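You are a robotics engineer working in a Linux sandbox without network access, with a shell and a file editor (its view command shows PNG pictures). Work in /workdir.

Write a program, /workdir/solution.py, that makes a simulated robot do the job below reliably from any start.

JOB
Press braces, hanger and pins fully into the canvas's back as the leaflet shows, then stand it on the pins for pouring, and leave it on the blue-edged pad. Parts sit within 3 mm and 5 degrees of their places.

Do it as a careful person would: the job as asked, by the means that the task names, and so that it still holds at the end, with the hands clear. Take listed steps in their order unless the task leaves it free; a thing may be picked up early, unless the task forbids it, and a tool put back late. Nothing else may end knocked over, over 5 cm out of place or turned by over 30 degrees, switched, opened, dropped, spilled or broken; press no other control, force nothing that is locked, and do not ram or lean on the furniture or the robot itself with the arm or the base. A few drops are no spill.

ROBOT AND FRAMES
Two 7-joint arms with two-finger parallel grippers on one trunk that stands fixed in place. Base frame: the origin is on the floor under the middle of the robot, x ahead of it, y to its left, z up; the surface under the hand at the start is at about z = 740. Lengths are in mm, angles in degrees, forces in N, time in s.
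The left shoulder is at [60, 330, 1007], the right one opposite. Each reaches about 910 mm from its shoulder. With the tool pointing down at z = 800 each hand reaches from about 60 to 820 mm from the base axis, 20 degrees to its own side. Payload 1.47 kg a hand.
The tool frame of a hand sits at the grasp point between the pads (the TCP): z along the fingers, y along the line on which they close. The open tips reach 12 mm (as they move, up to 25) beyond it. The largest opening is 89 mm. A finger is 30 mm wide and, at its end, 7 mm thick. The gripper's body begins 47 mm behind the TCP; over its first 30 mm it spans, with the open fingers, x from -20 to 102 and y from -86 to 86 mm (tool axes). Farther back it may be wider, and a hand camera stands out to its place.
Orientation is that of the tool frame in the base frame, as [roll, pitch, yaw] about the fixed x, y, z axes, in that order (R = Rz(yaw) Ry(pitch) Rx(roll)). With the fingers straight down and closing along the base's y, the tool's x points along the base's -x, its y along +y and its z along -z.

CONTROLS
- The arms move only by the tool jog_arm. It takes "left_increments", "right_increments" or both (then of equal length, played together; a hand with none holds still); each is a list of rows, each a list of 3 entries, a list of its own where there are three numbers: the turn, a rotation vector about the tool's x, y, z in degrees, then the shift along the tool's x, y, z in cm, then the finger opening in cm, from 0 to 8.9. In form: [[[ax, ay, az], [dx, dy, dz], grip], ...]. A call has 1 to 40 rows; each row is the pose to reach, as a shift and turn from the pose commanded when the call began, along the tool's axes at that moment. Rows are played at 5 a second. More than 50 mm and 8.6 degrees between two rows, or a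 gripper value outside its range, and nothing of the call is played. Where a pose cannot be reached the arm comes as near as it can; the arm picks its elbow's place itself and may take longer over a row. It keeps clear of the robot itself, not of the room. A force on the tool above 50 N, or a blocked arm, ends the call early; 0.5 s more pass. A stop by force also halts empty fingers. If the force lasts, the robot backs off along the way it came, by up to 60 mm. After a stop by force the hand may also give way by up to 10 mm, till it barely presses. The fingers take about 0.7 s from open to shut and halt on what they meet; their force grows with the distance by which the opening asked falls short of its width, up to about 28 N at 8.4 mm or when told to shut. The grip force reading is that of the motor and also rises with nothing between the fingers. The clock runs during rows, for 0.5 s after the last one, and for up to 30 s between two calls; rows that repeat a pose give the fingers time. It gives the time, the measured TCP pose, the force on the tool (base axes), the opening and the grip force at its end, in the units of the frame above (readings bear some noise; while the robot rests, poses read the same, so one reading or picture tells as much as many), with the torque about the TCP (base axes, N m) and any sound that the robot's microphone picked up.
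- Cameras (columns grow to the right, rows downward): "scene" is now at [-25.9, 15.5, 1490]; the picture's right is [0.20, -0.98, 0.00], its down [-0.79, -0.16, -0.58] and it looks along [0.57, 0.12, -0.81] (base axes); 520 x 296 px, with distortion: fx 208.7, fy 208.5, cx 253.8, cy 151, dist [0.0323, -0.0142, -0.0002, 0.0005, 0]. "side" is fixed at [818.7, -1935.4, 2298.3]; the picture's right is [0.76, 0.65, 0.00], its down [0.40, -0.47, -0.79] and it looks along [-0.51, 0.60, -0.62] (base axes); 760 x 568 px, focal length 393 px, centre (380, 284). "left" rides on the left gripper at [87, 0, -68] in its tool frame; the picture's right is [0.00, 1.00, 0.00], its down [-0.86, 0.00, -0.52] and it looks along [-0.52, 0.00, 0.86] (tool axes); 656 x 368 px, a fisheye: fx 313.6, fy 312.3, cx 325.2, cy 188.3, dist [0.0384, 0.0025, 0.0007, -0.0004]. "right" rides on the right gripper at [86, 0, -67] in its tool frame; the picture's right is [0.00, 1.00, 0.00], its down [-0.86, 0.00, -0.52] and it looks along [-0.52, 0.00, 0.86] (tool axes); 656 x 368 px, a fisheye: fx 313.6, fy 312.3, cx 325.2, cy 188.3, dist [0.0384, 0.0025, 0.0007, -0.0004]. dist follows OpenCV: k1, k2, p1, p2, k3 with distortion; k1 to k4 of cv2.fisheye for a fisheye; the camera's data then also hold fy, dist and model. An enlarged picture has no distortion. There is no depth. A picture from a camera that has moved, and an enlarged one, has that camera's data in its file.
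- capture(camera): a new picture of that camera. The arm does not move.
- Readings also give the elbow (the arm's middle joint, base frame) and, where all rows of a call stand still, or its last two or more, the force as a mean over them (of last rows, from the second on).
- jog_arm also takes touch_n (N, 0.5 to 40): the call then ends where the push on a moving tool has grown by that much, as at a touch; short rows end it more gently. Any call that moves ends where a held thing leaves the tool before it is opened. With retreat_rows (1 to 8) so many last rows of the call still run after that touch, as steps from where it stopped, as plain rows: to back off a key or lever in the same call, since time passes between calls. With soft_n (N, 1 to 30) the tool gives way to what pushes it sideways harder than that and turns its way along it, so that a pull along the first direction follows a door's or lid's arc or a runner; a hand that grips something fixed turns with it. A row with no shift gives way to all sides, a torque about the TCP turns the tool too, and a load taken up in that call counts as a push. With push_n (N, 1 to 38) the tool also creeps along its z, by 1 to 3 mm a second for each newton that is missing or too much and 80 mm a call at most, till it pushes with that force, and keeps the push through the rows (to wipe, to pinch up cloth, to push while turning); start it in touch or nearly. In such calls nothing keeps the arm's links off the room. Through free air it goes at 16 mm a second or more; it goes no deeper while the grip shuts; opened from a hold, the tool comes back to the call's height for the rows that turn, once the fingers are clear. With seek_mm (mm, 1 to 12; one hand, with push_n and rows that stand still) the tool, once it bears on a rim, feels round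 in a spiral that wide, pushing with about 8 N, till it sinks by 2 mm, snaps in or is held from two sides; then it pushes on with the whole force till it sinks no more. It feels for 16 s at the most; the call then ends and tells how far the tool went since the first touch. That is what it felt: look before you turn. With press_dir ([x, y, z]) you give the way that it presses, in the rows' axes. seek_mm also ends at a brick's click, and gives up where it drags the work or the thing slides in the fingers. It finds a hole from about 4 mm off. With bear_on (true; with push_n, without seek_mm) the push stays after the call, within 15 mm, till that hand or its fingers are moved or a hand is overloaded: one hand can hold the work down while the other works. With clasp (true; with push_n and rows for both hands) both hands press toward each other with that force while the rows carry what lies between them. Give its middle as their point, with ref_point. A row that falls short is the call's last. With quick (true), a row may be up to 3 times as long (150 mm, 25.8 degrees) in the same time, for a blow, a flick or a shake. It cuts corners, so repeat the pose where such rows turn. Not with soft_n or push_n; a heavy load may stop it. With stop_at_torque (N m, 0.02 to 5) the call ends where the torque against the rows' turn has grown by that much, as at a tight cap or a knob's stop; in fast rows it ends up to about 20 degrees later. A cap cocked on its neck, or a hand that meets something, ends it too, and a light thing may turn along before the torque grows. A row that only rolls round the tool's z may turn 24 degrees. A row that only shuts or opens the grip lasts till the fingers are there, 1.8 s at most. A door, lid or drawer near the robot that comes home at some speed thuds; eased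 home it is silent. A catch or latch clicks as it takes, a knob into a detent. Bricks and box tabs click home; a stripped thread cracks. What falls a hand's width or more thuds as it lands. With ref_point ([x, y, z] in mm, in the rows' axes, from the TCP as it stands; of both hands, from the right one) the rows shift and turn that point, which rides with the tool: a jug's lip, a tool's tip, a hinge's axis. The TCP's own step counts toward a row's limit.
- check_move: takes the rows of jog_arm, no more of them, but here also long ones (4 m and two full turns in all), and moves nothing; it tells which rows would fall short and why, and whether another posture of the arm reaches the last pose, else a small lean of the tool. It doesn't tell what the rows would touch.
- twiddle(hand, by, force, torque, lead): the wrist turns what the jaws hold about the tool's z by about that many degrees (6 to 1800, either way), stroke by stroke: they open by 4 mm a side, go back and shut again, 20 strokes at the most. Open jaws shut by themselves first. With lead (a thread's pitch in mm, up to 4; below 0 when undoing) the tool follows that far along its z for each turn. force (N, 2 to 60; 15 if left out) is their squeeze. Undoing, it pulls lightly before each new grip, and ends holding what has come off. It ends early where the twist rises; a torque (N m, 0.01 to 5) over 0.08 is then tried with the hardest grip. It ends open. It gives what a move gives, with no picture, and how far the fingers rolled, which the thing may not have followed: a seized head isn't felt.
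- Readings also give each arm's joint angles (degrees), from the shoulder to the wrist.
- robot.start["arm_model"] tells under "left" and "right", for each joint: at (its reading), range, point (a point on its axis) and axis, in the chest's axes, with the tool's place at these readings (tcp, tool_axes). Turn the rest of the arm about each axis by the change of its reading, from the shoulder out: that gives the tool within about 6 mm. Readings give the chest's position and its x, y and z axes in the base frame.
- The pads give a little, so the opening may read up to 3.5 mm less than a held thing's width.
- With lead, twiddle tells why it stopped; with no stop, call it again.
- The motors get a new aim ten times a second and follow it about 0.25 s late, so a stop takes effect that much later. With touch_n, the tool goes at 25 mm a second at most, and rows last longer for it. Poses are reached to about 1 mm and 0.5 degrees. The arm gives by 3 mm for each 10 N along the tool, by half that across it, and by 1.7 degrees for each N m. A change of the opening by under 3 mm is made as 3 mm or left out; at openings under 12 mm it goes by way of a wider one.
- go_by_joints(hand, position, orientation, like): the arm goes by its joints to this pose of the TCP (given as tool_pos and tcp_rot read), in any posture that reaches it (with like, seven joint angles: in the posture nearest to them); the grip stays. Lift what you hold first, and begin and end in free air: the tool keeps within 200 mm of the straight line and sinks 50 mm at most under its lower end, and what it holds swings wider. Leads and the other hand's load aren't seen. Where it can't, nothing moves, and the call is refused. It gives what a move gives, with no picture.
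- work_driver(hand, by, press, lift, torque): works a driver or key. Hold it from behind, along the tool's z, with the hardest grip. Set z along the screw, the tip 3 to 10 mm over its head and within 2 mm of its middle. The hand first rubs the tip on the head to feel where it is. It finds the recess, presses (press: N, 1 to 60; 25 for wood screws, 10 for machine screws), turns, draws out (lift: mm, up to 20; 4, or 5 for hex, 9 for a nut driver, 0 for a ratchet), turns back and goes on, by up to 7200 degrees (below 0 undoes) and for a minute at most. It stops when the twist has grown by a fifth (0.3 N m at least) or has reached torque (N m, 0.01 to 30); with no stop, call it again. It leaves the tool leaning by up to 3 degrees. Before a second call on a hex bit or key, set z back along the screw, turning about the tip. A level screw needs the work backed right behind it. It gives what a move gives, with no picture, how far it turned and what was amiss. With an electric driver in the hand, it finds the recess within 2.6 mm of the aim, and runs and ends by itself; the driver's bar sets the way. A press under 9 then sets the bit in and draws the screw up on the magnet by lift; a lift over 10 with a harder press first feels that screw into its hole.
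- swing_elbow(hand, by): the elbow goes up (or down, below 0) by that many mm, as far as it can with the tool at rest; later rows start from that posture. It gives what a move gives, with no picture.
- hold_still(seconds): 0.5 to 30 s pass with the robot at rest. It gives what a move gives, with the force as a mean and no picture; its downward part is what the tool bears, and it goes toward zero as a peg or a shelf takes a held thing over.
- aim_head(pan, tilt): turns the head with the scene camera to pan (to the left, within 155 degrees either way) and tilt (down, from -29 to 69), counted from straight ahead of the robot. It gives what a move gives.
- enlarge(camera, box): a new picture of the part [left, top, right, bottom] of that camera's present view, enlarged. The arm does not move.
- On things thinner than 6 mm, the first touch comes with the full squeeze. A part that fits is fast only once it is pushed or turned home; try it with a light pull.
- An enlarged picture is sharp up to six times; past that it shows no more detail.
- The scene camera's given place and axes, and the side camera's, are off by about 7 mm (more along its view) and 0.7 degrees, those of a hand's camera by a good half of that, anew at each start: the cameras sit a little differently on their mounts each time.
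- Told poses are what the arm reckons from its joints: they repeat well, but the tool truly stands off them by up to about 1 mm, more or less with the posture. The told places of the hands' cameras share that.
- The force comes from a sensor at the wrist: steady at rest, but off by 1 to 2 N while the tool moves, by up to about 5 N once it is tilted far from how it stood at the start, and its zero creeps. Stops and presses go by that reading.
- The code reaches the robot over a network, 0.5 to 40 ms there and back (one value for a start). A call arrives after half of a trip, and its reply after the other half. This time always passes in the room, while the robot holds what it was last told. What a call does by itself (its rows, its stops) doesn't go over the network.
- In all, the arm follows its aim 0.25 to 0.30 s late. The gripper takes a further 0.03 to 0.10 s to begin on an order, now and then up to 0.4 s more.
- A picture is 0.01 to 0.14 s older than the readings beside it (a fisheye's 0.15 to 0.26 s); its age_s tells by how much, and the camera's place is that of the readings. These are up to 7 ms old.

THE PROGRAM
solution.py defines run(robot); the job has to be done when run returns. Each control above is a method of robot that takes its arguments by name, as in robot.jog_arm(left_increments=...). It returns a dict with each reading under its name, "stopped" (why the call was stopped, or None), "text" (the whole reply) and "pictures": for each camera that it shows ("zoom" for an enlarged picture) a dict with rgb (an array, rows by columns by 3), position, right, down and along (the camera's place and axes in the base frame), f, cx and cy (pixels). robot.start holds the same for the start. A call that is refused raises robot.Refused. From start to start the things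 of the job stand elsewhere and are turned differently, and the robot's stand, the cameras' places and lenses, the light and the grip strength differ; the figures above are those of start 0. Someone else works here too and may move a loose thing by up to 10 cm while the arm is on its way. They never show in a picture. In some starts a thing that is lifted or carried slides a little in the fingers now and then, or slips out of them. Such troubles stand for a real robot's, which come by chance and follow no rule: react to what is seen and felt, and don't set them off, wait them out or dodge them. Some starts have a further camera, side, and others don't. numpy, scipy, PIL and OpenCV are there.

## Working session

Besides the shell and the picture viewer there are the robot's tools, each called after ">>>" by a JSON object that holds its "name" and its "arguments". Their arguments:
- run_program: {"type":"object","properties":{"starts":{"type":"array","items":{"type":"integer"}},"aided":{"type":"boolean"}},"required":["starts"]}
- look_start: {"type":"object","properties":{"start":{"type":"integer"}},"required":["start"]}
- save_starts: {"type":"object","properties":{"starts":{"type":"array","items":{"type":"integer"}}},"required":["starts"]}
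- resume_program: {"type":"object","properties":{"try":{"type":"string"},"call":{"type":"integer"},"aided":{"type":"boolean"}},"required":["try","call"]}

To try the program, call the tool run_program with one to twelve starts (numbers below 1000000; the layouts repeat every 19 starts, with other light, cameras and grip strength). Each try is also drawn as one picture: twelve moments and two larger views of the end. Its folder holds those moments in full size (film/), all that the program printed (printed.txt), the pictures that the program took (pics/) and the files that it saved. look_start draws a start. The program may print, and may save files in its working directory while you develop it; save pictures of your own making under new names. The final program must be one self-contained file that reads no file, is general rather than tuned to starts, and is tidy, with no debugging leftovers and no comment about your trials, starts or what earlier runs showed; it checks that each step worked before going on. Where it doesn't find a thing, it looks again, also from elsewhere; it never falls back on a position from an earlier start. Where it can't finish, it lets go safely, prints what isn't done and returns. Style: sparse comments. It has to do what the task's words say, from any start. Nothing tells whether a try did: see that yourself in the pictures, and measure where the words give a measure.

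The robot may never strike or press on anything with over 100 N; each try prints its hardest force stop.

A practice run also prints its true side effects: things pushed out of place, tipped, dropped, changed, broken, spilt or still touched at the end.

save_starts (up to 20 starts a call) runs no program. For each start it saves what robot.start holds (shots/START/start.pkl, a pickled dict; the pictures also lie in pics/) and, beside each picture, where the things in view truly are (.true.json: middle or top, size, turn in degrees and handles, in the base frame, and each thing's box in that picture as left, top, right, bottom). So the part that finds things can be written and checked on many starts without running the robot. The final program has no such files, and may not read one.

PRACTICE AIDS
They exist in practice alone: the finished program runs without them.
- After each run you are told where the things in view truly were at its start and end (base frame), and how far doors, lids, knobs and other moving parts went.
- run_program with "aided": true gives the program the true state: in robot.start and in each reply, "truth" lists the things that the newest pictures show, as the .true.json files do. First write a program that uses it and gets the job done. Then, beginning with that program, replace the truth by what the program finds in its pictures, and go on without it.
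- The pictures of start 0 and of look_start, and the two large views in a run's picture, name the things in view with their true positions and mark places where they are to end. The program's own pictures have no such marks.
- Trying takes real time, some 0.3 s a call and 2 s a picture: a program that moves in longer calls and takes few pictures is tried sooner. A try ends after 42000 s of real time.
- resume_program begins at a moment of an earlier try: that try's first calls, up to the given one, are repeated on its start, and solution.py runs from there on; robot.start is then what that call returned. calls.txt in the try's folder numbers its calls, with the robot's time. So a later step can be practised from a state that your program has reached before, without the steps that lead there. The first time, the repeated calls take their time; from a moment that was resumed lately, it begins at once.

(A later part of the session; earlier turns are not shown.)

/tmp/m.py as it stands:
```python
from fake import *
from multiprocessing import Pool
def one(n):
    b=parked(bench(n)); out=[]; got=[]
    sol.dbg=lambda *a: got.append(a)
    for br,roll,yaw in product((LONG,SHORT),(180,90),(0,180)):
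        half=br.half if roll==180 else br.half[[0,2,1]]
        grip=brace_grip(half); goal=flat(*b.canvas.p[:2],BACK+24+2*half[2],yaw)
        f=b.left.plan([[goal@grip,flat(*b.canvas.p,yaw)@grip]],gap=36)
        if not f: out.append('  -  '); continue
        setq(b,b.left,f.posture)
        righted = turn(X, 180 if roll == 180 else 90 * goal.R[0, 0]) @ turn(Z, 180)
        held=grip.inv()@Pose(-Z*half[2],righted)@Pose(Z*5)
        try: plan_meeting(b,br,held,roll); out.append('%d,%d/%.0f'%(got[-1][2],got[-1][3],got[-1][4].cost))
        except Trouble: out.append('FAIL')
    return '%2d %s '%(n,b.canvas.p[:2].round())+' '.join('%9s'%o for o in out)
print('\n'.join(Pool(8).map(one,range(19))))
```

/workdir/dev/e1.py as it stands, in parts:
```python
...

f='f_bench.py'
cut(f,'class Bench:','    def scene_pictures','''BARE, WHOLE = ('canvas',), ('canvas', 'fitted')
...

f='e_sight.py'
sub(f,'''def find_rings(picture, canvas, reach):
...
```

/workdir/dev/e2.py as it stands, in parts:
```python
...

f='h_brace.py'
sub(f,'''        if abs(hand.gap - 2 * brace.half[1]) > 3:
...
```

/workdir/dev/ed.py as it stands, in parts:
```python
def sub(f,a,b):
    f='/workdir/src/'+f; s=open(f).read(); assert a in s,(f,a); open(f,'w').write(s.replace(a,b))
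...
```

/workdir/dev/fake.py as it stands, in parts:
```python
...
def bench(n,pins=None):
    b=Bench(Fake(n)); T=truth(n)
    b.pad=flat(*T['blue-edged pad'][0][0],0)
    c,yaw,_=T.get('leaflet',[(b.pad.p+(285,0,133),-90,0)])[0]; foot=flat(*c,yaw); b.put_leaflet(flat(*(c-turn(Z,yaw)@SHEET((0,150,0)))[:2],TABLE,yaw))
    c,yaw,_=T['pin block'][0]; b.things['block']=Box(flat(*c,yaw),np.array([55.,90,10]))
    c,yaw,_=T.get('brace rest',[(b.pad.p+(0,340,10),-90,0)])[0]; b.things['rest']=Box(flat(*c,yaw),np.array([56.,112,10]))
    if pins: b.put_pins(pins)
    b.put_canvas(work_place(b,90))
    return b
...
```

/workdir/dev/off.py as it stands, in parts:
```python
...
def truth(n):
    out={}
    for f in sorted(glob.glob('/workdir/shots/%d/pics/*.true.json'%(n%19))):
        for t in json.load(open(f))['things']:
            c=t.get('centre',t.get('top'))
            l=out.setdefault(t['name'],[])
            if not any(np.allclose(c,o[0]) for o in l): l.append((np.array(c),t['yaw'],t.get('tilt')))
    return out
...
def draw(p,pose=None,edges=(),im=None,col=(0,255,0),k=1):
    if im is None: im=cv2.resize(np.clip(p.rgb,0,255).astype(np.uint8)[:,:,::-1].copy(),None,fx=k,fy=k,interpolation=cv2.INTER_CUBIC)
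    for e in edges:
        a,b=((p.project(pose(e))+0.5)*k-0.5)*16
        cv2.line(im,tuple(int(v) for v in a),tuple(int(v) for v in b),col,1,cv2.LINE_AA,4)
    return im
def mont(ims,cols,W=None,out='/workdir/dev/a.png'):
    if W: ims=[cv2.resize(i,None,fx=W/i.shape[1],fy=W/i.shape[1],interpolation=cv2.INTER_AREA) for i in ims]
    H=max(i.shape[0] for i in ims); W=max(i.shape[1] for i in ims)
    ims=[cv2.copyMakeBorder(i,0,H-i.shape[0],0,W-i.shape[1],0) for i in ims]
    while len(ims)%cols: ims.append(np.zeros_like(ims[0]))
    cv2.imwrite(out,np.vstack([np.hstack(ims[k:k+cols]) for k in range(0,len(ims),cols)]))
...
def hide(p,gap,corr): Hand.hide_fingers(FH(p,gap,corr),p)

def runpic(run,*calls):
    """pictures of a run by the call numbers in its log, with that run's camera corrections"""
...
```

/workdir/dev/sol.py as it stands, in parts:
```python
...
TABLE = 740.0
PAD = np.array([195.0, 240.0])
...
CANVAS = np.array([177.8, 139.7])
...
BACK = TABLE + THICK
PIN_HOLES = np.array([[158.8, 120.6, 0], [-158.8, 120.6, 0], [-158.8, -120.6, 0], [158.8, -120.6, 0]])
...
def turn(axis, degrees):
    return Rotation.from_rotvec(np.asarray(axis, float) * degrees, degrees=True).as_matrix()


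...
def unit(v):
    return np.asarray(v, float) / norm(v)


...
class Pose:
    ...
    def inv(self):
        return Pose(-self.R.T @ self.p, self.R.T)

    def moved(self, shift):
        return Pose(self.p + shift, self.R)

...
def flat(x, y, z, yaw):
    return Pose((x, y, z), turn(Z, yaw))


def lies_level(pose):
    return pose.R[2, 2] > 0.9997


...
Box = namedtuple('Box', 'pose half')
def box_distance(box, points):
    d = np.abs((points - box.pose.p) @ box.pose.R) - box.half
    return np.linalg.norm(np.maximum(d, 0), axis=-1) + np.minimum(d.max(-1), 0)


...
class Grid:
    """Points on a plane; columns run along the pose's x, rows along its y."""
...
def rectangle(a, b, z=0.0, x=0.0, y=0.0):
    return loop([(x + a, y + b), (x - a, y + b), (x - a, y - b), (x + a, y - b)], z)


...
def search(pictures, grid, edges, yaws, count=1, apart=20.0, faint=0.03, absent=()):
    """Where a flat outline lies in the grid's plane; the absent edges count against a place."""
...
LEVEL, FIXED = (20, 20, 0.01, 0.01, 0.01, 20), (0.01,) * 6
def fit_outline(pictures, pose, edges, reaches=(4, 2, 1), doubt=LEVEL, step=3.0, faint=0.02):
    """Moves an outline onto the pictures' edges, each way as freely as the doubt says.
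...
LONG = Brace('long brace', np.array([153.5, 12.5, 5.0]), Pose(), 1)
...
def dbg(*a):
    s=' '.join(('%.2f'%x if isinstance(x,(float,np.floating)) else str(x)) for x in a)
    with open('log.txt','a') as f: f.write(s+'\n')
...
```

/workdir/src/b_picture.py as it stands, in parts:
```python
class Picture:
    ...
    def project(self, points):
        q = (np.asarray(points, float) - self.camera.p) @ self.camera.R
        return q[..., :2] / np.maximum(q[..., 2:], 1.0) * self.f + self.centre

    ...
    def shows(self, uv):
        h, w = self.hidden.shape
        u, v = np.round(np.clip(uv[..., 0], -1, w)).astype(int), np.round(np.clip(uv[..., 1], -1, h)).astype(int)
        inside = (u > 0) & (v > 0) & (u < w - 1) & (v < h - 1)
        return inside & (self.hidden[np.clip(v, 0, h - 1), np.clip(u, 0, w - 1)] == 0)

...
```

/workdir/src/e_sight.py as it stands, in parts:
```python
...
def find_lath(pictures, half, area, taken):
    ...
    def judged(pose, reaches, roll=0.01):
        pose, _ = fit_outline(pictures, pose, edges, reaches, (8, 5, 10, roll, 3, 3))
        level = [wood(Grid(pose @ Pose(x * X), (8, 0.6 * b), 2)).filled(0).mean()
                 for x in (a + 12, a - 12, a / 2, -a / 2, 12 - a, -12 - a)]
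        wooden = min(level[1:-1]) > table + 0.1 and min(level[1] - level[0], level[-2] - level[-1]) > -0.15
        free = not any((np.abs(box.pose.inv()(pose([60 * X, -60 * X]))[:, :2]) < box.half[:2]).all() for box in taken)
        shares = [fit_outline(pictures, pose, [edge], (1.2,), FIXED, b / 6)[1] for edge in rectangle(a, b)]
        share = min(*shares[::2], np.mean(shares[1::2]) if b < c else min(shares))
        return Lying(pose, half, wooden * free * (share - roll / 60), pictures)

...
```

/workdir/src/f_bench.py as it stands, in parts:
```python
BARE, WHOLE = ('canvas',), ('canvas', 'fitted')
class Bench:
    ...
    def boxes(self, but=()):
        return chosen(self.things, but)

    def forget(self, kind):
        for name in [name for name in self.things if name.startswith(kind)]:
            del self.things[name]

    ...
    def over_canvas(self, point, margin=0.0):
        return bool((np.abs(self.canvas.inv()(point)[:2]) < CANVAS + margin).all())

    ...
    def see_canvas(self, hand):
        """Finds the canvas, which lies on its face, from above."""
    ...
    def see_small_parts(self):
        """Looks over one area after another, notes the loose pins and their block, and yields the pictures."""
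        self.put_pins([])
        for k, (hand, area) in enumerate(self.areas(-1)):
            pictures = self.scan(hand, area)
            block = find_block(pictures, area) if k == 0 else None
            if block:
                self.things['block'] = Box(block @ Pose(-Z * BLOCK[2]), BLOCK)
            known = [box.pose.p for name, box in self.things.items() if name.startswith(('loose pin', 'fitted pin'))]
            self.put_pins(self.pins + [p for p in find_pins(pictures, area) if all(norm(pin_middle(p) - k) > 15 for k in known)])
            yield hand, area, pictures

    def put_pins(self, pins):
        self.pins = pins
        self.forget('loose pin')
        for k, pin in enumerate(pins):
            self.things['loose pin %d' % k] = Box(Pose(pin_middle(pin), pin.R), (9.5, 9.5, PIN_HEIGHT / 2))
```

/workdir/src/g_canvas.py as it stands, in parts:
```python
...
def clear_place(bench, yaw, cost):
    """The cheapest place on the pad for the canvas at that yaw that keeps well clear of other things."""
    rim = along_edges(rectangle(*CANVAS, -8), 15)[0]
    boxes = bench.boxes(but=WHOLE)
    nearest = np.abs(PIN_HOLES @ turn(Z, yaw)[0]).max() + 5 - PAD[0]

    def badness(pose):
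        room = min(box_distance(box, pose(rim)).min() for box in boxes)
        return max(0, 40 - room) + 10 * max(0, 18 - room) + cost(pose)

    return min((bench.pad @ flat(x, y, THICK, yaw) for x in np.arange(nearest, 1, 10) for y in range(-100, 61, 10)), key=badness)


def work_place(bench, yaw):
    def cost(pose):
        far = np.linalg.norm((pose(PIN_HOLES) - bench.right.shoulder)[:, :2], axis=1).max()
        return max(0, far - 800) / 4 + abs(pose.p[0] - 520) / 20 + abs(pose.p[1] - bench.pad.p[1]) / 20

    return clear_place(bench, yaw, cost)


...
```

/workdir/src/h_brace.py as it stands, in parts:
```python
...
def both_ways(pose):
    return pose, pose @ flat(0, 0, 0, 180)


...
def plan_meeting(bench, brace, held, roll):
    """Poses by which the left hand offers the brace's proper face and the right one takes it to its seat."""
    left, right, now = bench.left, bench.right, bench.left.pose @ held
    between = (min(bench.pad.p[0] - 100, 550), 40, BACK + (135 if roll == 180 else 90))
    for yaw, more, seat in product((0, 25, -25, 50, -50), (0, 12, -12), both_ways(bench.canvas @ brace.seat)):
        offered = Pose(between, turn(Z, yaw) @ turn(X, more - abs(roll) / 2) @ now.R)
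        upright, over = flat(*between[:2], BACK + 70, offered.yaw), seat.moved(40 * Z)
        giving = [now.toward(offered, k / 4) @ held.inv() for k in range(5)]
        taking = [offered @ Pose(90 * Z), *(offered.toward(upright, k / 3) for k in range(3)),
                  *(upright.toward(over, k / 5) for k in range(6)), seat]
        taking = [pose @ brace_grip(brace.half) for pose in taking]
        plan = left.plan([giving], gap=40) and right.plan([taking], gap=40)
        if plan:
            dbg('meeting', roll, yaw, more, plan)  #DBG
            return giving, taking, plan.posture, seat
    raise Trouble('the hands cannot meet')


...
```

```bash
cd /workdir; cat src/a_base.py; grep -n "lath\|TROUBLE\| pic \|   ->" runs/054_start93/log.txt | sed -n 1,400p | awk -F'#' '{print}' | grep -n "" | sed -n 40,75p | cut -c1-260
```

```text
"""Fit braces, hanger and pins to a pouring canvas and stand it on its pins on the pad."""
from collections import namedtuple
from contextlib import contextmanager, suppress
from functools import lru_cache
from itertools import product

import cv2
import numpy as np
from scipy.optimize import least_squares
from scipy.spatial.transform import Rotation

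TABLE = 740.0
PAD = np.array([195.0, 240.0])
PAD_BORDER = 30.0
BLOCK = np.array([55.0, 90.0, 10.0])

# The canvas's frame: origin in the middle of its back, x along it, y toward the hanger, z out of the back.
CANVAS = np.array([177.8, 139.7])
THICK = 18.0
BAR = 38.0
CLOTH = 4.0
BACK = TABLE + THICK
PIN_HOLES = np.array([[158.8, 120.6, 0], [-158.8, 120.6, 0], [-158.8, -120.6, 0], [158.8, -120.6, 0]])
HANGER_HOLES = np.array([[19.0, 125.9, 0], [-19.0, 125.9, 0]])

X, Y, Z = np.eye(3)


class Trouble(Exception):
    """A step did not work out."""


def turn(axis, degrees):
    return Rotation.from_rotvec(np.asarray(axis, float) * degrees, degrees=True).as_matrix()


def turned(vector):
    return Rotation.from_rotvec(vector, degrees=True).as_matrix()


def turn_vector(R):
    return Rotation.from_matrix(R).as_rotvec(degrees=True)


def norm(v):
    return float(np.linalg.norm(v))


def unit(v):
    return np.asarray(v, float) / norm(v)


def heading(degrees):
    return turn(Z, degrees)[:, 0]


def bearing(v):
    return float(np.degrees(np.arctan2(v[1], v[0])))


def wrap(degrees, period=360.0):
    return (degrees + period / 2) % period - period / 2


class Pose:
    def __init__(self, p=(0, 0, 0), R=np.eye(3)):
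        self.p, self.R = np.array(p, float), np.array(R, float)

    def __matmul__(self, other):
        return Pose(self.p + self.R @ other.p, self.R @ other.R)

    def __call__(self, points):
        return np.asarray(points, float) @ self.R.T + self.p

    def inv(self):
        return Pose(-self.R.T @ self.p, self.R.T)

    def moved(self, shift):
        return Pose(self.p + shift, self.R)

    def swung(self, R, about):
        return Pose(about + R @ (self.p - about), R @ self.R)

    def toward(self, other, share):
        return Pose(self.p + share * (other.p - self.p), self.R @ turned(share * turn_vector(self.R.T @ other.R)))

    def apart(self, other):
        return norm(other.p - self.p), norm(turn_vector(self.R.T @ other.R))

    @property
    def yaw(self):
        return bearing(self.R[:, 0])

    def __repr__(self):  #DBG
        return '<%s %s>' % (np.round(self.p, 1), np.round(Rotation.from_matrix(self.R).as_euler('xyz', degrees=True), 1))  #DBG


def flat(x, y, z, yaw):
    return Pose((x, y, z), turn(Z, yaw))


def lies_level(pose):
    return pose.R[2, 2] > 0.9997


def tool_axes(azimuth, lean=0.0):
    """Fingers down with the camera toward the azimuth; a lean swings the fingers toward the camera's side."""
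    return turn(Z, azimuth) @ turn(Y, -lean) @ np.diag([1.0, -1.0, -1.0])


Box = namedtuple('Box', 'pose half')


def box_distance(box, points):
    d = np.abs((points - box.pose.p) @ box.pose.R) - box.half
    return np.linalg.norm(np.maximum(d, 0), axis=-1) + np.minimum(d.max(-1), 0)


40:182:  #174 pic {'camera': 'left', 'box': [127, 0, 529, 363]}
41:186:  #179 pic {'camera': 'left', 'box': [136, 9, 518, 351]}
42:189:  #183 pic {'camera': 'left', 'box': [167, 0, 488, 368]}
43:190:lath [153.5  12.5   5. ] [(0.85, <[600.9 485.7 768.6] [  0.   -0.  161.9]>), (0.85, <[600.9 485.7 768.6] [  0.   -0.  161.9]>), (0.85, <[600.9 485.7 768.6] [  0.   -0.  161.9]>)]
44:193:   -> <[600.9 485.7 768.6] [  0.   -0.  161.9]> [153.5  12.5   5. ] 0.85 0 [{'centre': [601.0, 486.0, 765.0], 'yaw': -18.0, 'tilt': 0}]
45:199:  #190 pic {'camera': 'left', 'box': [262, 0, 386, 340]}
46:209:TROUBLE fitting the long brace the long brace slipped in the fingers call 198
47:215:  #205 pic {'camera': 'left', 'box': [149, 12, 504, 343]}
48:218:   -> <[535.5  88.3 758. ] [-0.  -0.  89.9]> [{'centre': [536.0, 89.0, 749.0], 'yaw': 90.0, 'tilt': 0}]
49:221:  #208 pic {'camera': 'left', 'box': [150, 15, 503, 344]}
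50:224:   -> <[535.7  88.3 758. ] [-0.  -0.  89.9]> [{'centre': [536.0, 89.0, 749.0], 'yaw': 90.0, 'tilt': 0}]
51:228:  #212 pic {'camera': 'left', 'box': [127, 0, 528, 362]}
52:232:  #217 pic {'camera': 'left', 'box': [136, 8, 518, 350]}
53:235:  #221 pic {'camera': 'left', 'box': [167, 0, 488, 368]}
54:236:lath [153.5  12.5   5. ] [(0.07, <[616.4 318.  741.4] [-0.   0.7 -0.2]>), (0.03, <[592.8 318.2 741.9] [-0.  -0.2  0. ]>), (0.0, <[666.6 352.9 765.6] [-0.  -0.4  0.1]>)]
55:237:lath [153.5   5.   12.5] [(0.0, <[603.4 279.5 770.9] [-0.  -1.5  0.7]>), (0.0, <[518.4 286.6 779.8] [  0.   -2.3 176.5]>), (0.0, <[588.1 275.8 765.1] [-0.   0.8 -0.8]>)]
56:240:  #225 pic {'camera': 'left', 'box': [86, 0, 567, 368]}
57:243:  #229 pic {'camera': 'left', 'box': [94, 0, 559, 368]}
58:246:  #233 pic {'camera': 'left', 'box': [122, 0, 529, 368]}
59:247:lath [153.5  12.5   5. ] [(0.0, <[673.6 333.  757.7] [ 0.  -0.1 -0.1]>), (0.0, <[694.7 333.  757.7] [-0.  0.  0.]>), (0.0, <[544.1 -90.4 773.6] [-0.  -1.2  0.8]>)]
60:248:lath [153.5   5.   12.5] [(0.17, <[431.7  85.8 770.6] [ 0.   4.  90.6]>), (0.16, <[413.2  83.6 780.8] [ 0.  -1.8 91.2]>), (0.11, <[431.5 113.6 769.1] [ 0.   3.7 90.6]>)]
61:251:  #237 pic {'camera': 'left', 'box': [188, 43, 463, 315]}
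62:254:  #241 pic {'camera': 'left', 'box': [197, 37, 457, 320]}
63:257:  #245 pic {'camera': 'left', 'box': [174, 56, 476, 303]}
64:258:lath [153.5  12.5   5. ] [(0.15, <[408.2 100.3 748.1] [  0.    0.6 -90.2]>), (0.14, <[419.3  68.2 781.8] [ -0.    4.3 -91.2]>), (0.13, <[408.5 113.4 750.8] [  0.    1.3 -90.3]>)]
65:259:lath [153.5   5.   12.5] [(0.19, <[428.8  93.4 786.6] [-0.   0.1 89.9]>), (0.17, <[418.7  91.2 786.7] [-0.  -2.4 90.2]>), (0.17, <[418.6 113.2 765.4] [ 0.   3.7 90.3]>)]
66:263:  #250 pic {'camera': 'left', 'box': [131, 0, 521, 368]}
67:266:  #254 pic {'camera': 'left', 'box': [140, 0, 510, 368]}
68:269:  #258 pic {'camera': 'left', 'box': [150, 0, 507, 368]}
69:270:lath [153.5  12.5   5. ] [(0.11, <[482.  855.9 753.6] [ 0.  -0.2 -0.1]>), (0.1, <[496.4 856.1 767.1] [ 0.  -0.8 -0.3]>), (0.09, <[481.5 856.  767.4] [-0.  -0.3 -0. ]>)]
70:271:lath [153.5   5.   12.5] [(0.38, <[738.2 832.8 746.5] [ 0.  -2.  -0.6]>), (0.32, <[497.  830.9 754.2] [-0.   0.  -0.1]>), (0.3, <[480.3 829.7 757.8] [0.  0.5 0.1]>)]
71:273:  #261 pic {'camera': 'left', 'box': [191, 40, 458, 318]}
72:275:  #264 pic {'camera': 'left', 'box': [195, 52, 446, 334]}
73:278:  #268 pic {'camera': 'left', 'box': [189, 49, 446, 340]}
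74:279:lath [153.5  12.5   5. ] [(0.13, <[829.8 850.5 751.8] [  0.    3.9 179.3]>), (0.11, <[667.  852.4 741.1] [-0.  -1.  -0.2]>), (0.11, <[651.8 849.1 762.4] [  0.    1.7 178.2]>)]
75:280:lath [153.5   5.   12.5] [(0.19, <[827.9 841.  778.2] [-0.  -0.8 -1.5]>), (0.18, <[828.3 843.2 750.3] [-0.  -3.3 -0.6]>), (0.17, <[810.9 841.3 780.9] [-0.   0.8 -1.4]>)]
```

```bash
cd /workdir; cat src/d_outline.py; grep -n "clear_place\|work_place\|lay_out_canvas" src/*.py
```

```text
def loop(corners, z=0.0):
    points = [(x, y, z) for x, y in corners]
    return list(zip(points, points[1:] + points[:1]))


def rectangle(a, b, z=0.0, x=0.0, y=0.0):
    return loop([(x + a, y + b), (x - a, y + b), (x - a, y - b), (x + a, y - b)], z)


def corners(half):
    return np.array([(x, y, z) for x in (1, -1) for y in (1, -1) for z in (1, -1)]) * half


def along_edges(edges, step):
    """Points spread along the edges, and the edges' directions there."""
    points, directions = [], []
    for a, b in np.array(edges, float):
        n = max(1, round(norm(b - a) / step))
        points += [a + (b - a) * (k + 0.5) / n for k in range(n)]
        directions += [unit(b - a)] * n
    return np.array(points), np.array(directions)


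def edge_field(pictures, grid, faint):
    """The direction of the edges in a plan view, as a vector of twice the angle and of a length up to one."""
    total, seen = 0, 0
    for picture in pictures:
        rgb, shown = picture.plan_view(grid)
        level = cv2.GaussianBlur(np.log(rgb + 12), (0, 0), 0.7)
        gx, gy = (cv2.Sobel(level, -1, dx, 1 - dx, scale=1 / 8) for dx in (1, 0))
        field = cv2.GaussianBlur(np.dstack([(gy * gy - gx * gx).sum(2), -2 * (gx * gy).sum(2)]), (0, 0), 0.6)
        shown = cv2.erode(shown.astype(np.uint8), np.ones((5, 5)))[..., None]
        total = total + shown * field / (np.linalg.norm(field, axis=2, keepdims=True) + 3 * faint ** 2)
        seen = seen + shown
    return (total / np.maximum(seen, 1)).astype(np.float32)


def match(image, grid, template, yaws, count, apart):
    """The best places of a template, which is a function of the yaw, in a plan view: (score, pose), best first."""
    best, best_yaw = np.full(image.shape[:2], -9.0), np.zeros(image.shape[:2])
    for yaw in yaws:
        pattern = template(yaw).astype(np.float32)
        n = len(pattern) // 2
        score = cv2.matchTemplate(cv2.copyMakeBorder(image, n, n, n, n, cv2.BORDER_CONSTANT), pattern, cv2.TM_CCORR)
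        best_yaw[score > best] = yaw
        best = np.maximum(best, score)
    found = []
    for _ in range(count):
        row, column = np.unravel_index(best.argmax(), best.shape)
        found.append((best[row, column], Pose(grid.at(column, row), grid.pose.R @ turn(Z, best_yaw[row, column]))))
        cv2.circle(best, (int(column), int(row)), int(apart / grid.step), -9.0, -1)
    return found


def search(pictures, grid, edges, yaws, count=1, apart=20.0, faint=0.03, absent=()):
    """Where a flat outline lies in the grid's plane; the absent edges count against a place."""
    points, directions = along_edges(list(edges) + list(absent), grid.step / 2)
    present = len(along_edges(edges, grid.step / 2)[0])
    weights = np.where(np.arange(len(points)) < present, 1, -1)[:, None] / present
    n = int(np.linalg.norm(points[:, :2], axis=1).max() / grid.step) + 2

    def template(yaw):
        at = np.round(points @ turn(Z, yaw).T / grid.step).astype(int) + n
        angle = 2 * (np.arctan2(directions[:, 1], directions[:, 0]) + np.radians(yaw))
        pattern = np.zeros((2 * n + 1, 2 * n + 1, 2))
        np.add.at(pattern, (at[:, 1], at[:, 0]), np.stack([np.cos(angle), np.sin(angle)], 1) * weights)
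        return pattern

    return match(edge_field(pictures, grid, faint), grid, template, yaws, count, apart)


def search_patch(image, grid, inside, around, radius, yaws, count=1, apart=20.0):
    """Where a plan view is higher inside a shape than around it; both are tests on x and y."""
    near = Grid(Pose(), radius, grid.step)

    def template(yaw):
        x, y, _ = np.moveaxis(near.points @ turn(Z, yaw), -1, 0)
        plus, minus = inside(x, y), around(x, y) & ~inside(x, y)
        return plus / plus.sum() - minus / minus.sum()

    return match(image.astype(np.float32), grid, template, yaws, count, apart)


def within(a, b):
    return lambda x, y: (np.abs(x) < a) & (np.abs(y) < b)


def nudged(pose, by):
    """Shifted and turned in its own axes."""
    return pose @ Pose(by[:3], turned(by[3:]))


def edges_near(picture, points, directions, reach, faint):
    """For points on an outline: which are shown, the edge found near each, its normal, the scale and its strength."""
    uv = picture.project(points)
    tangent = picture.project(points + directions) - uv
    tangent /= np.linalg.norm(tangent, axis=1, keepdims=True) + 1e-9
    normal = tangent[:, ::-1] * (1, -1)
    scale = picture.f / np.linalg.norm(points - picture.camera.p, axis=1)
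    span = max(2.5, reach * np.median(scale))
    offsets = np.arange(-np.ceil(2 * span) - 4, np.ceil(2 * span) + 5) / 2
    probes = uv[:, None] + offsets[:, None] * normal[:, None]
    shown = picture.shows(probes).all(1)
    level = sum(picture.sample(probes + s * tangent[:, None]) for s in (-2, -1, 0, 1, 2)) / 5
    level /= level.mean(1, keepdims=True) + 12
    slope = np.linalg.norm(level[:, 4:] + level[:, 3:-1] - level[:, 1:-3] - level[:, :-4], axis=2) / 3
    offsets = offsets[2:-2]
    left, middle, right = slope[:, :-2], slope[:, 1:-1], slope[:, 2:]
    worth = (middle >= left) * (middle > right) * np.sqrt(middle) * np.exp(-(offsets[1:-1] / span) ** 2)
    pick = np.arange(len(uv)), worth.argmax(1)
    fine = 0.25 * (left - right)[pick] / np.minimum((left - 2 * middle + right)[pick], -1e-9)
    strength = (worth[pick] > 0) * middle[pick] ** 2 / (middle[pick] ** 2 + 3 * faint ** 2)
    return shown, uv + (offsets[1:-1][pick[1]] + np.clip(fine, -0.5, 0.5))[:, None] * normal, normal, scale, strength


LEVEL, FIXED = (20, 20, 0.01, 0.01, 0.01, 20), (0.01,) * 6


def fit_outline(pictures, pose, edges, reaches=(4, 2, 1), doubt=LEVEL, step=3.0, faint=0.02):
    """Moves an outline onto the pictures' edges, each way as freely as the doubt says.

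    Tells the pose, and the share of the outline in view that lies on an edge.
    """
    points, directions = along_edges(edges, step)
    doubt, by, share = np.array(doubt, float), np.zeros(6), 0.0
    for reach in reaches:
        now = nudged(pose, by)
        found = [edges_near(p, now(points), directions @ now.R.T, reach, faint) for p in pictures]
        weight = np.concatenate([strength[shown] for shown, _, _, _, strength in found])
        if len(weight) < 8:
            return pose, 0.0

        def misses(by):
            at = nudged(pose, by)(points)
            return np.concatenate([(((p.project(at) - uv) * normal).sum(1) / scale)[shown]
                                   for p, (shown, uv, normal, scale, _) in zip(pictures, found)])

        for _ in range(5):
            miss = misses(by)
            J = np.stack([misses(by + 0.01 * d) - miss for d in np.eye(6)], 1) / 0.01
            w = weight / (1 + (3 * miss / reach) ** 2) / reach ** 2
            by = by - np.linalg.solve(J.T * w @ J + np.diag(doubt ** -2), J.T * w @ miss + by / doubt ** 2)
        share = float(np.mean(weight * np.exp(-(1.5 * misses(by) / reach) ** 2)))
    return nudged(pose, by), share


def refit(pictures, pose, edges, starts, *arguments):
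    """The best of several fits, begun from poses given in the frame of the expected one; near ones are preferred."""
    fits = [fit_outline(pictures, pose @ start, edges, *arguments) for start in starts]
    return max(fits, key=lambda fit: fit[1] - 0.015 * norm(fit[0].p - pose.p))


src/g_canvas.py:26:def clear_place(bench, yaw, cost):
src/g_canvas.py:39:def work_place(bench, yaw):
src/g_canvas.py:44:    return clear_place(bench, yaw, cost)
src/g_canvas.py:81:def lay_out_canvas(bench, yaw=90, leeway=15):
src/g_canvas.py:83:    goal, bench.facing = work_place(bench, yaw), yaw
src/g_canvas.py:90:        stops = sorted((work_place(bench, yaw + a) for a in (90, -90)), key=lambda stop: bench.canvas.apart(stop)[1])
src/j_pins.py:210:        lay_out_canvas(bench, yaw)
src/k_flip.py:200:        lay_out_canvas(bench)
src/l_run.py:7:             ('laying out the canvas', lay_out_canvas)]
src/l_run.py:24:                lay_out_canvas(bench, bench.facing, 60 if bench.attempt < 4 else 15)
```

```bash
cd /workdir; cat > /tmp/v.py <<'EOF'
from off import *
P=runpic('054_start93',212,217,221,225,229,233)
tr=flat(535,229,767,-70)
ims=[]
for p in P:
    hide(p,89,p.told.inv()@p.camera)
    ims.append(draw(p))
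mont(ims,3,520)
EOF
dev/py /tmp/v.py; sed -n 195,214p runs/054_start93/log.txt | cut -c1-260
```

```text
  #184 248s go_ l [641.9, 458.9, 986.2] [-176.0, -13.6, -3.0] F [-0.3, 0.2, -0.2] g 88.80 q [-12, 13, -1, 102, 0, 51, -15]   
  #185 250s go_ l [679.0, 461.2, 870.3] [-179.8, 0.1, -18.0] F [-0.1, 0.4, 0.1] g 88.80 q [-12, 37, -1, 81, 0, 62, -30]   
  #186 251s jog l [677.8, 459.4, 829.0] [179.6, -0.1, -18.2] F [-0.4, 0.1, -0.2] g 88.80 q [-12, 40, 0, 84, 1, 57, -30]   
  #188 254s jog l [677.8, 459.6, 829.8] [179.7, -0.1, -18.1] F [-0.3, 0.2, 0.0] g 36.00 q [-12, 39, 0, 84, 1, 57, -30]   
  #190 pic {'camera': 'left', 'box': [262, 0, 386, 340]}
pick <[600.9 485.7 768.6] [ -0.    0.  -18.1]> <[600.5 485.8 769.1] [ -0.   -0.3 -18.1]> 0.89
  #191 256s jog l [677.7, 460.8, 806.6] [-179.8, 0.0, -18.1] F [-0.7, 0.2, 0.0] g 36.00 q [-12, 41, 0, 85, 0, 54, -30]   
  #192 256s jog l [677.6, 459.6, 805.6] [179.9, -0.7, -18.2] F [-0.3, 0.0, -0.1] g 36.00 q [-12, 41, 0, 86, 1, 53, -30]   
  #193 258s jog l [677.9, 460.6, 785.9] [179.7, -0.3, -18.1] F [-0.4, 0.2, 0.1] g 35.60 q [-12, 43, 0, 85, 1, 51, -31] {'touch_n': 4}  
  #194 261s jog l [678.3, 460.9, 786.8] [-179.9, -0.2, -18.1] F [-0.5, 0.2, 2.3] g 24.80 q [-12, 43, 0, 85, 0, 52, -30]   
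  #195 265s jog l [569.8, 153.9, 808.7] [-180.0, -0.1, -64.7] F [-0.4, 0.1, -0.9] g 24.80 q [6, 26, 14, 111, -9, 44, -40]   
INJECTED long brace [569.8, 153.9, 808.7] [-180.0, -0.1, -64.7]
  #196 267s jog l [569.4, 154.0, 808.4] [179.9, -0.1, -64.9] F [-0.2, 0.1, -0.3] g 34.80 q [6, 26, 14, 112, -9, 44, -40]   
  #197 269s jog l [569.4, 154.0, 808.4] [179.9, -0.1, -65.0] F [-0.3, 0.0, -0.2] g 0.00 q [6, 26, 14, 112, -9, 44, -40]   
TROUBLE fitting the long brace the long brace slipped in the fingers call 198
  #199 272s jog l [569.5, 154.0, 858.4] [179.9, -0.1, -65.0] F [-0.5, 0.3, -0.3] g 0.00 q [5, 21, 16, 110, -7, 50, -41]   
  #200 273s jog l [570.0, 154.5, 869.8] [179.9, -0.1, -65.0] F [-0.5, 0.2, -0.3] g 0.00 q [5, 20, 16, 109, -6, 52, -42]   
  #201 275s go_ l [500.5, 106.1, 1059.2] [179.8, -29.1, -26.6] F [-0.2, 0.1, 0.1] g 0.00 q [19, -18, 7, 131, 4, 38, -3]   
  #202 276s jog l [500.7, 105.8, 1059.6] [-179.8, -28.8, -27.4] F [-0.2, 0.4, -0.1] g 0.00 q [19, -17, 7, 130, 4, 38, -3]   
  #203 277s jog l [500.8, 105.8, 1059.5] [-179.8, -28.8, -27.4] F [-0.3, 0.1, -0.1] g 88.80 q [19, -17, 7, 130, 4, 38, -3]   
```

View /workdir/dev/a.png

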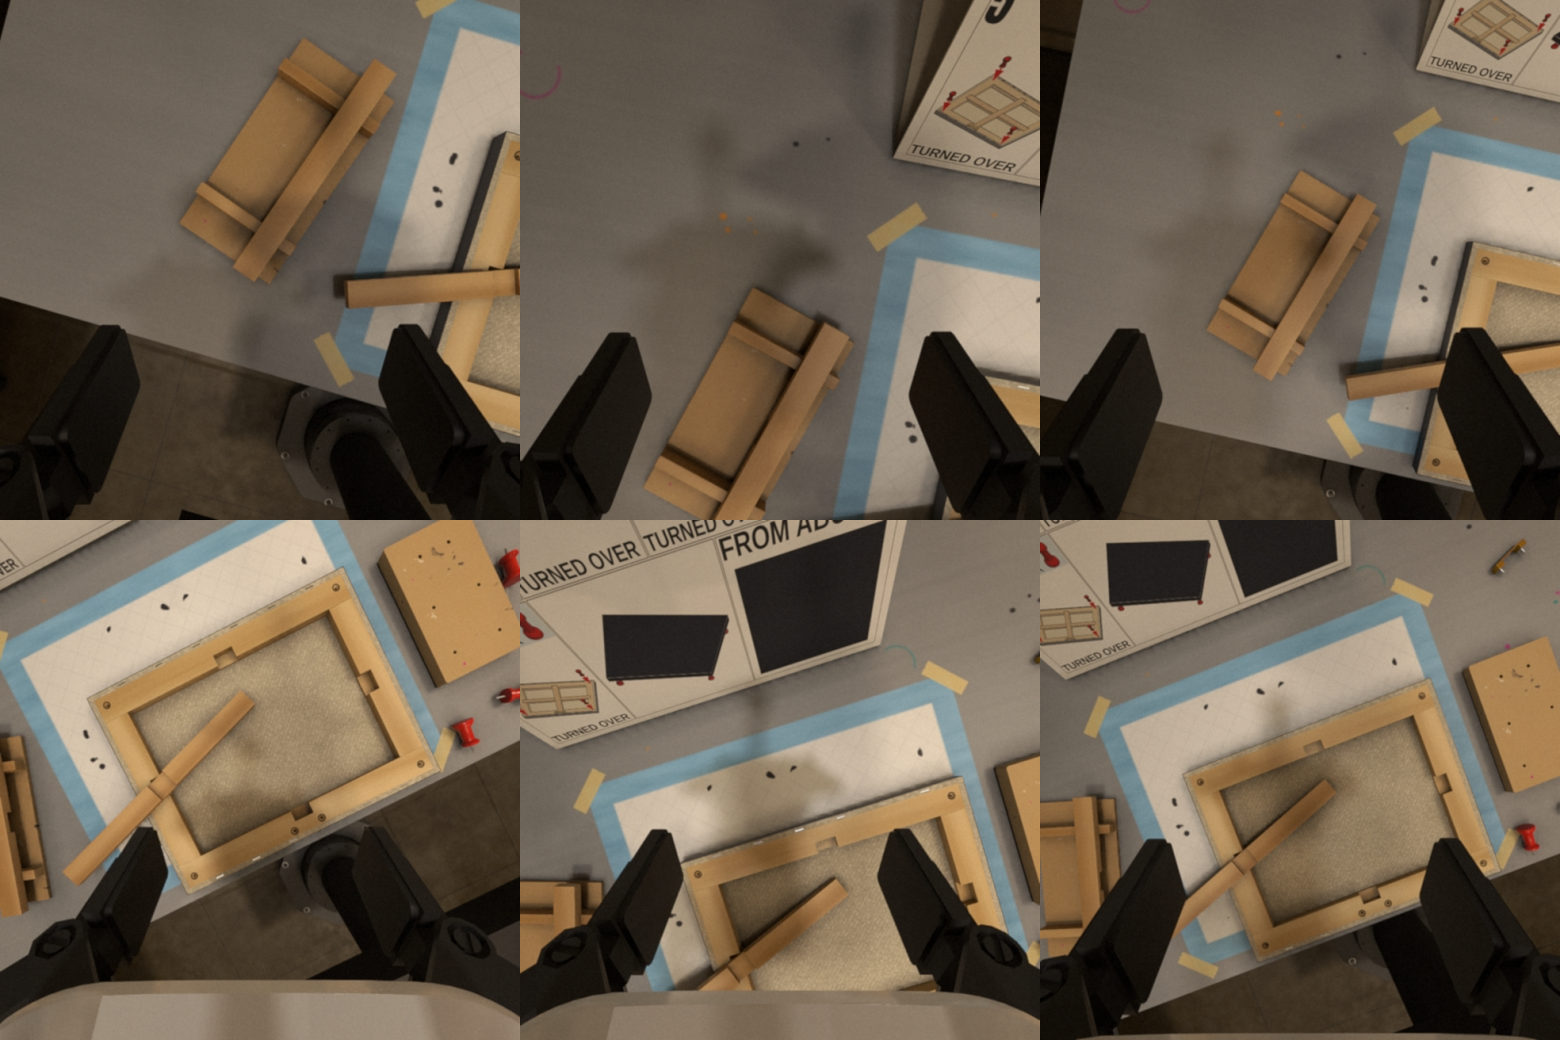

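```bash
cd /workdir; cat > /tmp/v.py <<'EOF'
from off import *
P=runpic('054_start93',225,229,233)
for p in P: hide(p,89,p.told.inv()@p.camera)
import re,glob
st=sorted(glob.glob('/workdir/runs/054_start93/state*.py'))[-1]
print([l for l in open(st) if 'pad' in l][0][:200])
pad=flat(*truth(93)['blue-edged pad'][0][0],0); print(pad)
area=Box(pad@Pose((10,0,0)),np.array((270,250)))
a,b,c=LONG.half
edges = rectangle(a, b) + 3 * rectangle(a, b)[1::2]
beyond = [((s * (a + 6), y, 0), (s * (a + 46), y, 0)) for s in (1, -1) for y in (b, -b)]
for floor in (18,3):
    grid = Grid(area.pose.moved((floor + 2 * c) * Z), area.half, 2)
    for s,p in search(P,grid,edges,np.arange(0,180,1.5),8,12,absent=beyond): print(floor,round(s,2),p)
pose,sh=fit_outline(P,flat(535,229,768,-70),edges,(8,4,2,1),(8,5,10,0.01,3,3)); print(pose,sh)
print([fit_outline(P, pose, [edge], (1.2,), FIXED, b / 6)[1] for edge in rectangle(a, b)])
mont([draw(p,pose,rectangle(a,b)) for p in P],3,520)
EOF
dev/py /tmp/v.py
```

```text
 b.pad=Pose([604.2531836656156, 118.86192399250939, 740.0001030766848],[[0.9999998564772415, 0.0005357652276542545, -1.0570844730030522e-06], [-0.000535765227004346, 0.9999998564776115, 6.149996170310
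<[605. 120. 740.] [0. 0. 0.]>
18 0.61 <[671. 326. 768.] [0.  0.  1.5]>
18 0.56 <[547. -94. 768.] [0. 0. 0.]>
18 0.55 <[535. 230. 768.] [  0.    0.  109.5]>
18 0.55 <[685. 326. 768.] [0.  0.  1.5]>
18 0.54 <[431. 108. 768.] [ 0.   0.  97.5]>
18 0.54 <[449.  74. 768.] [ 0.  0. 90.]>
18 0.51 <[655. 326. 768.] [0.  0.  1.5]>
18 0.5 <[539. 218. 768.] [  0.    0.  109.5]>
3 0.62 <[673. 336. 753.] [0.  0.  1.5]>
3 0.57 <[ 541. -104.  753.] [  0.    0.  178.5]>
3 0.55 <[689. 336. 753.] [0.  0.  1.5]>
3 0.53 <[539. 226. 753.] [  0.   0. 108.]>
3 0.51 <[443.  78. 753.] [ 0.  0. 90.]>
3 0.51 <[445. 108. 753.] [ 0.   0.  91.5]>
3 0.5 <[659. 336. 753.] [0.  0.  1.5]>
3 0.49 <[623.  68. 753.] [ 0.   0.  91.5]>
<[535.2 228.8 766. ] [ -0.    4.7 -70.2]> 0.7938986550619285
[0.8429798783167517, 0.0, 0.8234567771357328, 0.7804030726563886]
```

```bash
cd /workdir; cat >> /tmp/v.py <<'EOF'
p=P[0]; im=draw(p,pose,rectangle(a,b),k=3); u,v=(p.project(pose((-a,0,0)))*3).astype(int); u2,v2=(p.project(pose((a,0,0)))*3).astype(int)
print(u,v,p.shows(p.project(pose([(-a,0,0),(-a-5,0,0),(-a-10,0,0)]))))
m=(p.mask if hasattr(p,'mask') else None); print([k for k in vars(p)])
mont([im[max(0,v-200):v+200,max(0,u-200):u+200],im[v2-200:v2+200,u2-200:u2+200]],2)
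EOF
dev/py /tmp/v.py | tail -2; cat src/b_picture.py; grep -n "def hide_fingers" -A22 src/c_arm.py
```

```text
263 1357 [ True  True  True]
['told', 'camera', 'f', 'centre', 'rgb', 'hidden', 'name']
class Picture:
    """An enlarged picture, which is free of distortion, with its camera's pose."""

    def __init__(self, data, correction=Pose()):
        u, _, vt = np.linalg.svd(np.array([data['right'], data['down'], data['along']], float).T)
        self.told = Pose(data['position'], u @ vt)
        self.camera = self.told @ correction
        self.f, self.centre = data['f'], np.array([data['cx'], data['cy']]) - 0.5
        self.rgb = np.asarray(data['rgb'], np.float32)
        self.hidden = np.zeros(self.rgb.shape[:2], np.uint8)

    def project(self, points):
        q = (np.asarray(points, float) - self.camera.p) @ self.camera.R
        return q[..., :2] / np.maximum(q[..., 2:], 1.0) * self.f + self.centre

    def rays(self, uv):
        xy = (np.asarray(uv, float) - self.centre) / self.f
        return np.concatenate([xy, np.ones(xy.shape[:-1] + (1,))], -1) @ self.camera.R.T

    def on_level(self, uv, z):
        d = self.rays(uv)
        return self.camera.p + d * (z - self.camera.p[2]) / d[..., 2:]

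    def hide(self, points):
        uv = np.clip(self.project(points), -5000, 5000).astype(np.int32)
        cv2.fillConvexPoly(self.hidden, cv2.convexHull(uv), 1)

    def shows(self, uv):
        h, w = self.hidden.shape
        u, v = np.round(np.clip(uv[..., 0], -1, w)).astype(int), np.round(np.clip(uv[..., 1], -1, h)).astype(int)
        inside = (u > 0) & (v > 0) & (u < w - 1) & (v < h - 1)
        return inside & (self.hidden[np.clip(v, 0, h - 1), np.clip(u, 0, w - 1)] == 0)

    def sample(self, uv, image=None):
        uv = uv.astype(np.float32)
        return cv2.remap(self.rgb if image is None else image, uv[..., 0], uv[..., 1], cv2.INTER_LINEAR,
                         borderMode=cv2.BORDER_REPLICATE)

    def plan_view(self, grid):
        """The colours at a grid's points, and where the picture shows them."""
        uv = self.project(grid.points)
        step = grid.step * self.f / norm(grid.pose.p - self.camera.p)
        image = cv2.GaussianBlur(self.rgb, (0, 0), 0.4 * step) if step > 1.5 else self.rgb
        return self.sample(uv, image), self.shows(uv)


class Grid:
    """Points on a plane; columns run along the pose's x, rows along its y."""

    def __init__(self, pose, half, step):
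        self.pose, self.step = pose, step
        self.count = np.ceil(np.broadcast_to(half, 2) / step).astype(int)
        self.x, self.y = np.meshgrid(*(np.arange(-n, n + 1) * step for n in self.count))
        self.points = pose(np.stack([self.x, self.y, 0 * self.x], -1))

    def at(self, column, row):
        return self.pose(np.append((np.array([column, row]) - self.count) * self.step, 0))


449:    def hide_fingers(self, picture):
450-        g, t = self.gap / 2, tip(self.gap)
451-        e = 1.5 if norm(self.correction.p) else 7.0
452-        for s in (1, -1):
453-            for ys, zs in (((g - e, g + 7 + e), (t + e, t - 15)), ((g - e, g + 13 + e), (t - 12 + e, t - 45)),
454-                           ((min(g, 8) - e, g + 45), (t - 38 + e, -75))):
455-                picture.hide(self.pose([(x, s * y, z) for x in (-16 - e, 16 + e) for y in ys for z in zs]))
456-
457-
```

View /workdir/dev/a.png

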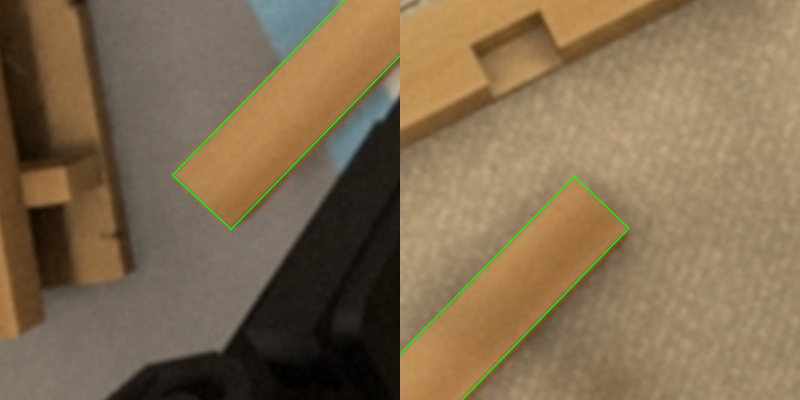

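```bash
cd /workdir; cat > /tmp/e.py <<'EOF'
from ed import *
sub('e_sight.py',"""        share = min(*shares[::2], np.mean""","""        shares = [share or max(shares) / 3 for share in shares]
        share = min(*shares[::2], np.mean""")
sub('g_canvas.py','''    boxes = bench.boxes(but=WHOLE)
    nearest = np.abs(PIN_HOLES @ turn(Z, yaw)[0]).max() + 5 - PAD[0]

    def badness(pose):
        room = min(box_distance(box, pose(rim)).min() for box in boxes)
''','''    boxes = [box for box in bench.boxes(but=WHOLE) if not (lies_level(bench.canvas) and bench.over_canvas(box.pose.p))]
    middles = [box.pose.p for box in boxes]
    nearest = np.abs(PIN_HOLES @ turn(Z, yaw)[0]).max() + 5 - PAD[0]

    def badness(pose):
        outside = (np.abs(pose.inv()(middles)[:, :2]) - CANVAS).max(1)
        room = min(*outside, *(box_distance(box, pose(rim)).min() for box in boxes))
''')
sub('g_canvas.py','''    goal, bench.facing = work_place(bench, yaw), yaw
    for _ in range(4):
        bench.see_canvas(bench.left)
        length''','''    bench.facing = yaw
    for _ in range(4):
        bench.see_canvas(bench.left)
        if not lies_level(bench.canvas):
            raised = bench.canvas.p[:2] - 140 * unit(bench.canvas.R[:2, 2])
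            bench.things['hidden thing'] = Box(flat(*raised, TABLE + 6, 0), (20, 20, 6))
        goal = work_place(bench, yaw)
        length''')
sub('f_bench.py','''        self.put_pins([])
        for k''','''        self.put_pins([])
        self.forget('hidden thing')
        for k''')
sub('h_brace.py','''    between = (min(bench.pad.p[0] - 100, 550), 40, BACK + (135 if roll == 180 else 90))
    for yaw, more, seat in product((0, 25, -25, 50, -50), (0, 12, -12), both_ways(bench.canvas @ brace.seat)):
        offered = Pose(between, turn(Z, yaw) @ turn(X, more - abs(roll) / 2) @ now.R)
        upright, over = flat(*between[:2], BACK + 70, offered.yaw), seat.moved(40 * Z)
''','''    places = [(min(bench.pad.p[0] - 100, 550) - back, y) for back in (0, 60) for y in (40, 100, -20)]
    for place, yaw, more, seat in product(places, (0, 25, -25, 50, -50), (0, 12, -12), both_ways(bench.canvas @ brace.seat)):
        offered = Pose((*place, BACK + (135 if roll == 180 else 90)), turn(Z, yaw) @ turn(X, more - abs(roll) / 2) @ now.R)
        upright, over = flat(*place, BACK + 70, offered.yaw), seat.moved(40 * Z)
''')
sub('h_brace.py',"dbg('meeting', roll, yaw, more, plan)","dbg('meeting', roll, yaw, more, plan, place)")
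EOF
cd dev; ./py /tmp/e.py; cd ..; python3 dev/build.py; sed -i 's/    b.put_canvas(work_place(b,90))/    b.put_canvas(flat(*b.pad.p[:2],BACK,90).moved(5000*X)); b.put_canvas(work_place(b,90))/' dev/fake.py; time dev/py /tmp/m.py; sed -n 195,215p src/j_pins.py; sed -n 185,207p src/k_flip.py
```

```text
 0 [486. 150.]   -25,0/6     0,0/1 -25,-12/2     0,0/1   -25,0/3     0,0/1 -25,-12/3     0,0/0
 1 [436. 140.]     0,0/2     0,0/1     0,0/2     0,0/0   -25,0/4     0,0/1 -50,-12/1     0,0/0
 2 [506.  20.]     0,0/2     0,0/1     0,0/2     0,0/0     0,0/3    0,12/1     0,0/2     0,0/2
 3 [586. -30.]   0,-12/3    0,12/1    25,0/3     0,0/0   0,-12/3    0,12/1    25,0/3     0,0/1
 4 [586. 120.]    50,0/3    0,12/1    50,0/2     0,0/0   0,-12/3    0,12/1    25,0/3     0,0/1
 5 [586. 130.]    50,0/3    0,12/1    50,0/2     0,0/1   0,-12/3    0,12/1    25,0/3     0,0/1
 6 [636.  50.]    50,0/3    0,12/1    50,0/2     0,0/0   0,-12/3    0,12/1    25,0/3     0,0/1
 7 [586. -30.]   0,-12/3    0,12/1    25,0/3     0,0/0   0,-12/3    0,12/1    25,0/3     0,0/1
 8 [536. 130.]    50,0/2     0,0/1    50,0/2     0,0/0   0,-12/3    0,12/1    25,0/3     0,0/0
 9 [506.  20.]     0,0/2     0,0/1     0,0/2     0,0/0     0,0/3    0,12/1     0,0/2     0,0/1
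10 [636. -40.]       -      0,12/1       -       0,0/1       -      0,12/1       -       0,0/1
11 [456. 120.]     0,0/2     0,0/1     0,0/2     0,0/0   -25,0/4     0,0/1 -50,-12/1     0,0/0
12 [536.  20.]     0,0/2    0,12/1     0,0/2     0,0/0     0,0/4    0,12/1     0,0/3     0,0/1
13 [536. 110.]   -25,0/2     0,0/1  -25,12/1     0,0/1   0,-12/3    0,12/1    25,0/3     0,0/1
14 [456. 120.]     0,0/2     0,0/1     0,0/2     0,0/0   -25,0/4     0,0/1 -50,-12/1     0,0/0
15 [516. -20.]     0,0/5     0,0/1     0,0/2     0,0/0     0,0/5     0,0/1     0,0/2     0,0/1
16 [516.  20.]     0,0/2    0,12/1     0,0/2     0,0/0     0,0/4    0,12/1     0,0/2     0,0/1
17 [536.  80.]   -25,0/2    0,12/1  -25,12/1     0,0/0   0,-12/3    0,12/1    25,0/3     0,0/1
18 [506.  20.]     0,0/2     0,0/1     0,0/2     0,0/0     0,0/3    0,12/1     0,0/2     0,0/1
    """Ways to bring a held pin home, each from where the camera sees the hole."""
    seats = [flat(*bench.canvas(hole), a) for a in range(0, 360, 15)]
    return [[seat @ Pose((-88, 0, NEEDLE + 32)) @ held.inv(), seat @ held.inv()] for seat in seats]


def slants_for(bench, hole):
    """The slants of the hand at which it reaches a hole with some to spare; the canvas is moved if there is none."""
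    hand = bench.right
    for yaw in (90, 180, 90):
        beyond = hole + 15 * heading(bearing(bench.canvas(hole) - hand.shoulder) - bench.canvas.yaw)
        helds = [pinch(Z * HEAD_MIDDLE, tool_axes(0, slant), HEAD, 7).inv() for slant in SLANTS]
        slants = [slant for slant, held in zip(SLANTS, helds) if hand.plan(hole_ways(bench, beyond, held), gap=HEAD)]
        dbg('slants', slants)  #DBG
        if slants:
            return slants
        lay_out_canvas(bench, yaw)
    raise Trouble('the hole is out of reach')


def stays_in(hand, unloaded):
    """Lifts the held pin off the canvas, unless its needle has taken hold; tells whether it has."""
    hand.clear_view()
    picture = hand.look(level(corners(np.append(PAD + 40, 0))))
    found = search([picture], Grid(level, 330, 3), rectangle(*CANVAS), range(0, 180, 2), 3)
    fits = [fit_outline([picture], pose, rectangle(*CANVAS), (8, 4, 2), (20, 20, 10, 0.01, 0.01, 10), 6) for _, pose in found]
    pose, share = max(fits, key=lambda fit: fit[1])
    dbg('standing', pose, share)  #DBG
    dark = np.median(picture.plan_view(Grid(pose, CANVAS, 10))[0]) < 0.6 * np.percentile(picture.rgb, 95)
    standing = share > 0.78 and abs(pose.p[2] - level.p[2]) < 7 and dark and not back_up(picture, pose)
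    if standing:
        bench.put_canvas(on_pins(*pose.p[:2], 90 + wrap(pose.yaw - 90, 180)))
    return standing


def turn_over(bench):
    if bench.canvas.R[2, 2] > 0.9 or not see_standing(bench):
        lay_out_canvas(bench)
        lower_canvas(bench, *raise_canvas(bench))
    elif not on_pad(bench, bench.canvas):
        shift_standing(bench)
    if not see_standing(bench) or not on_pad(bench, bench.canvas):
        raise Trouble('the canvas does not stand on the pad')


real	0m48.245s
user	1m35.040s
sys	0m0.160s
```

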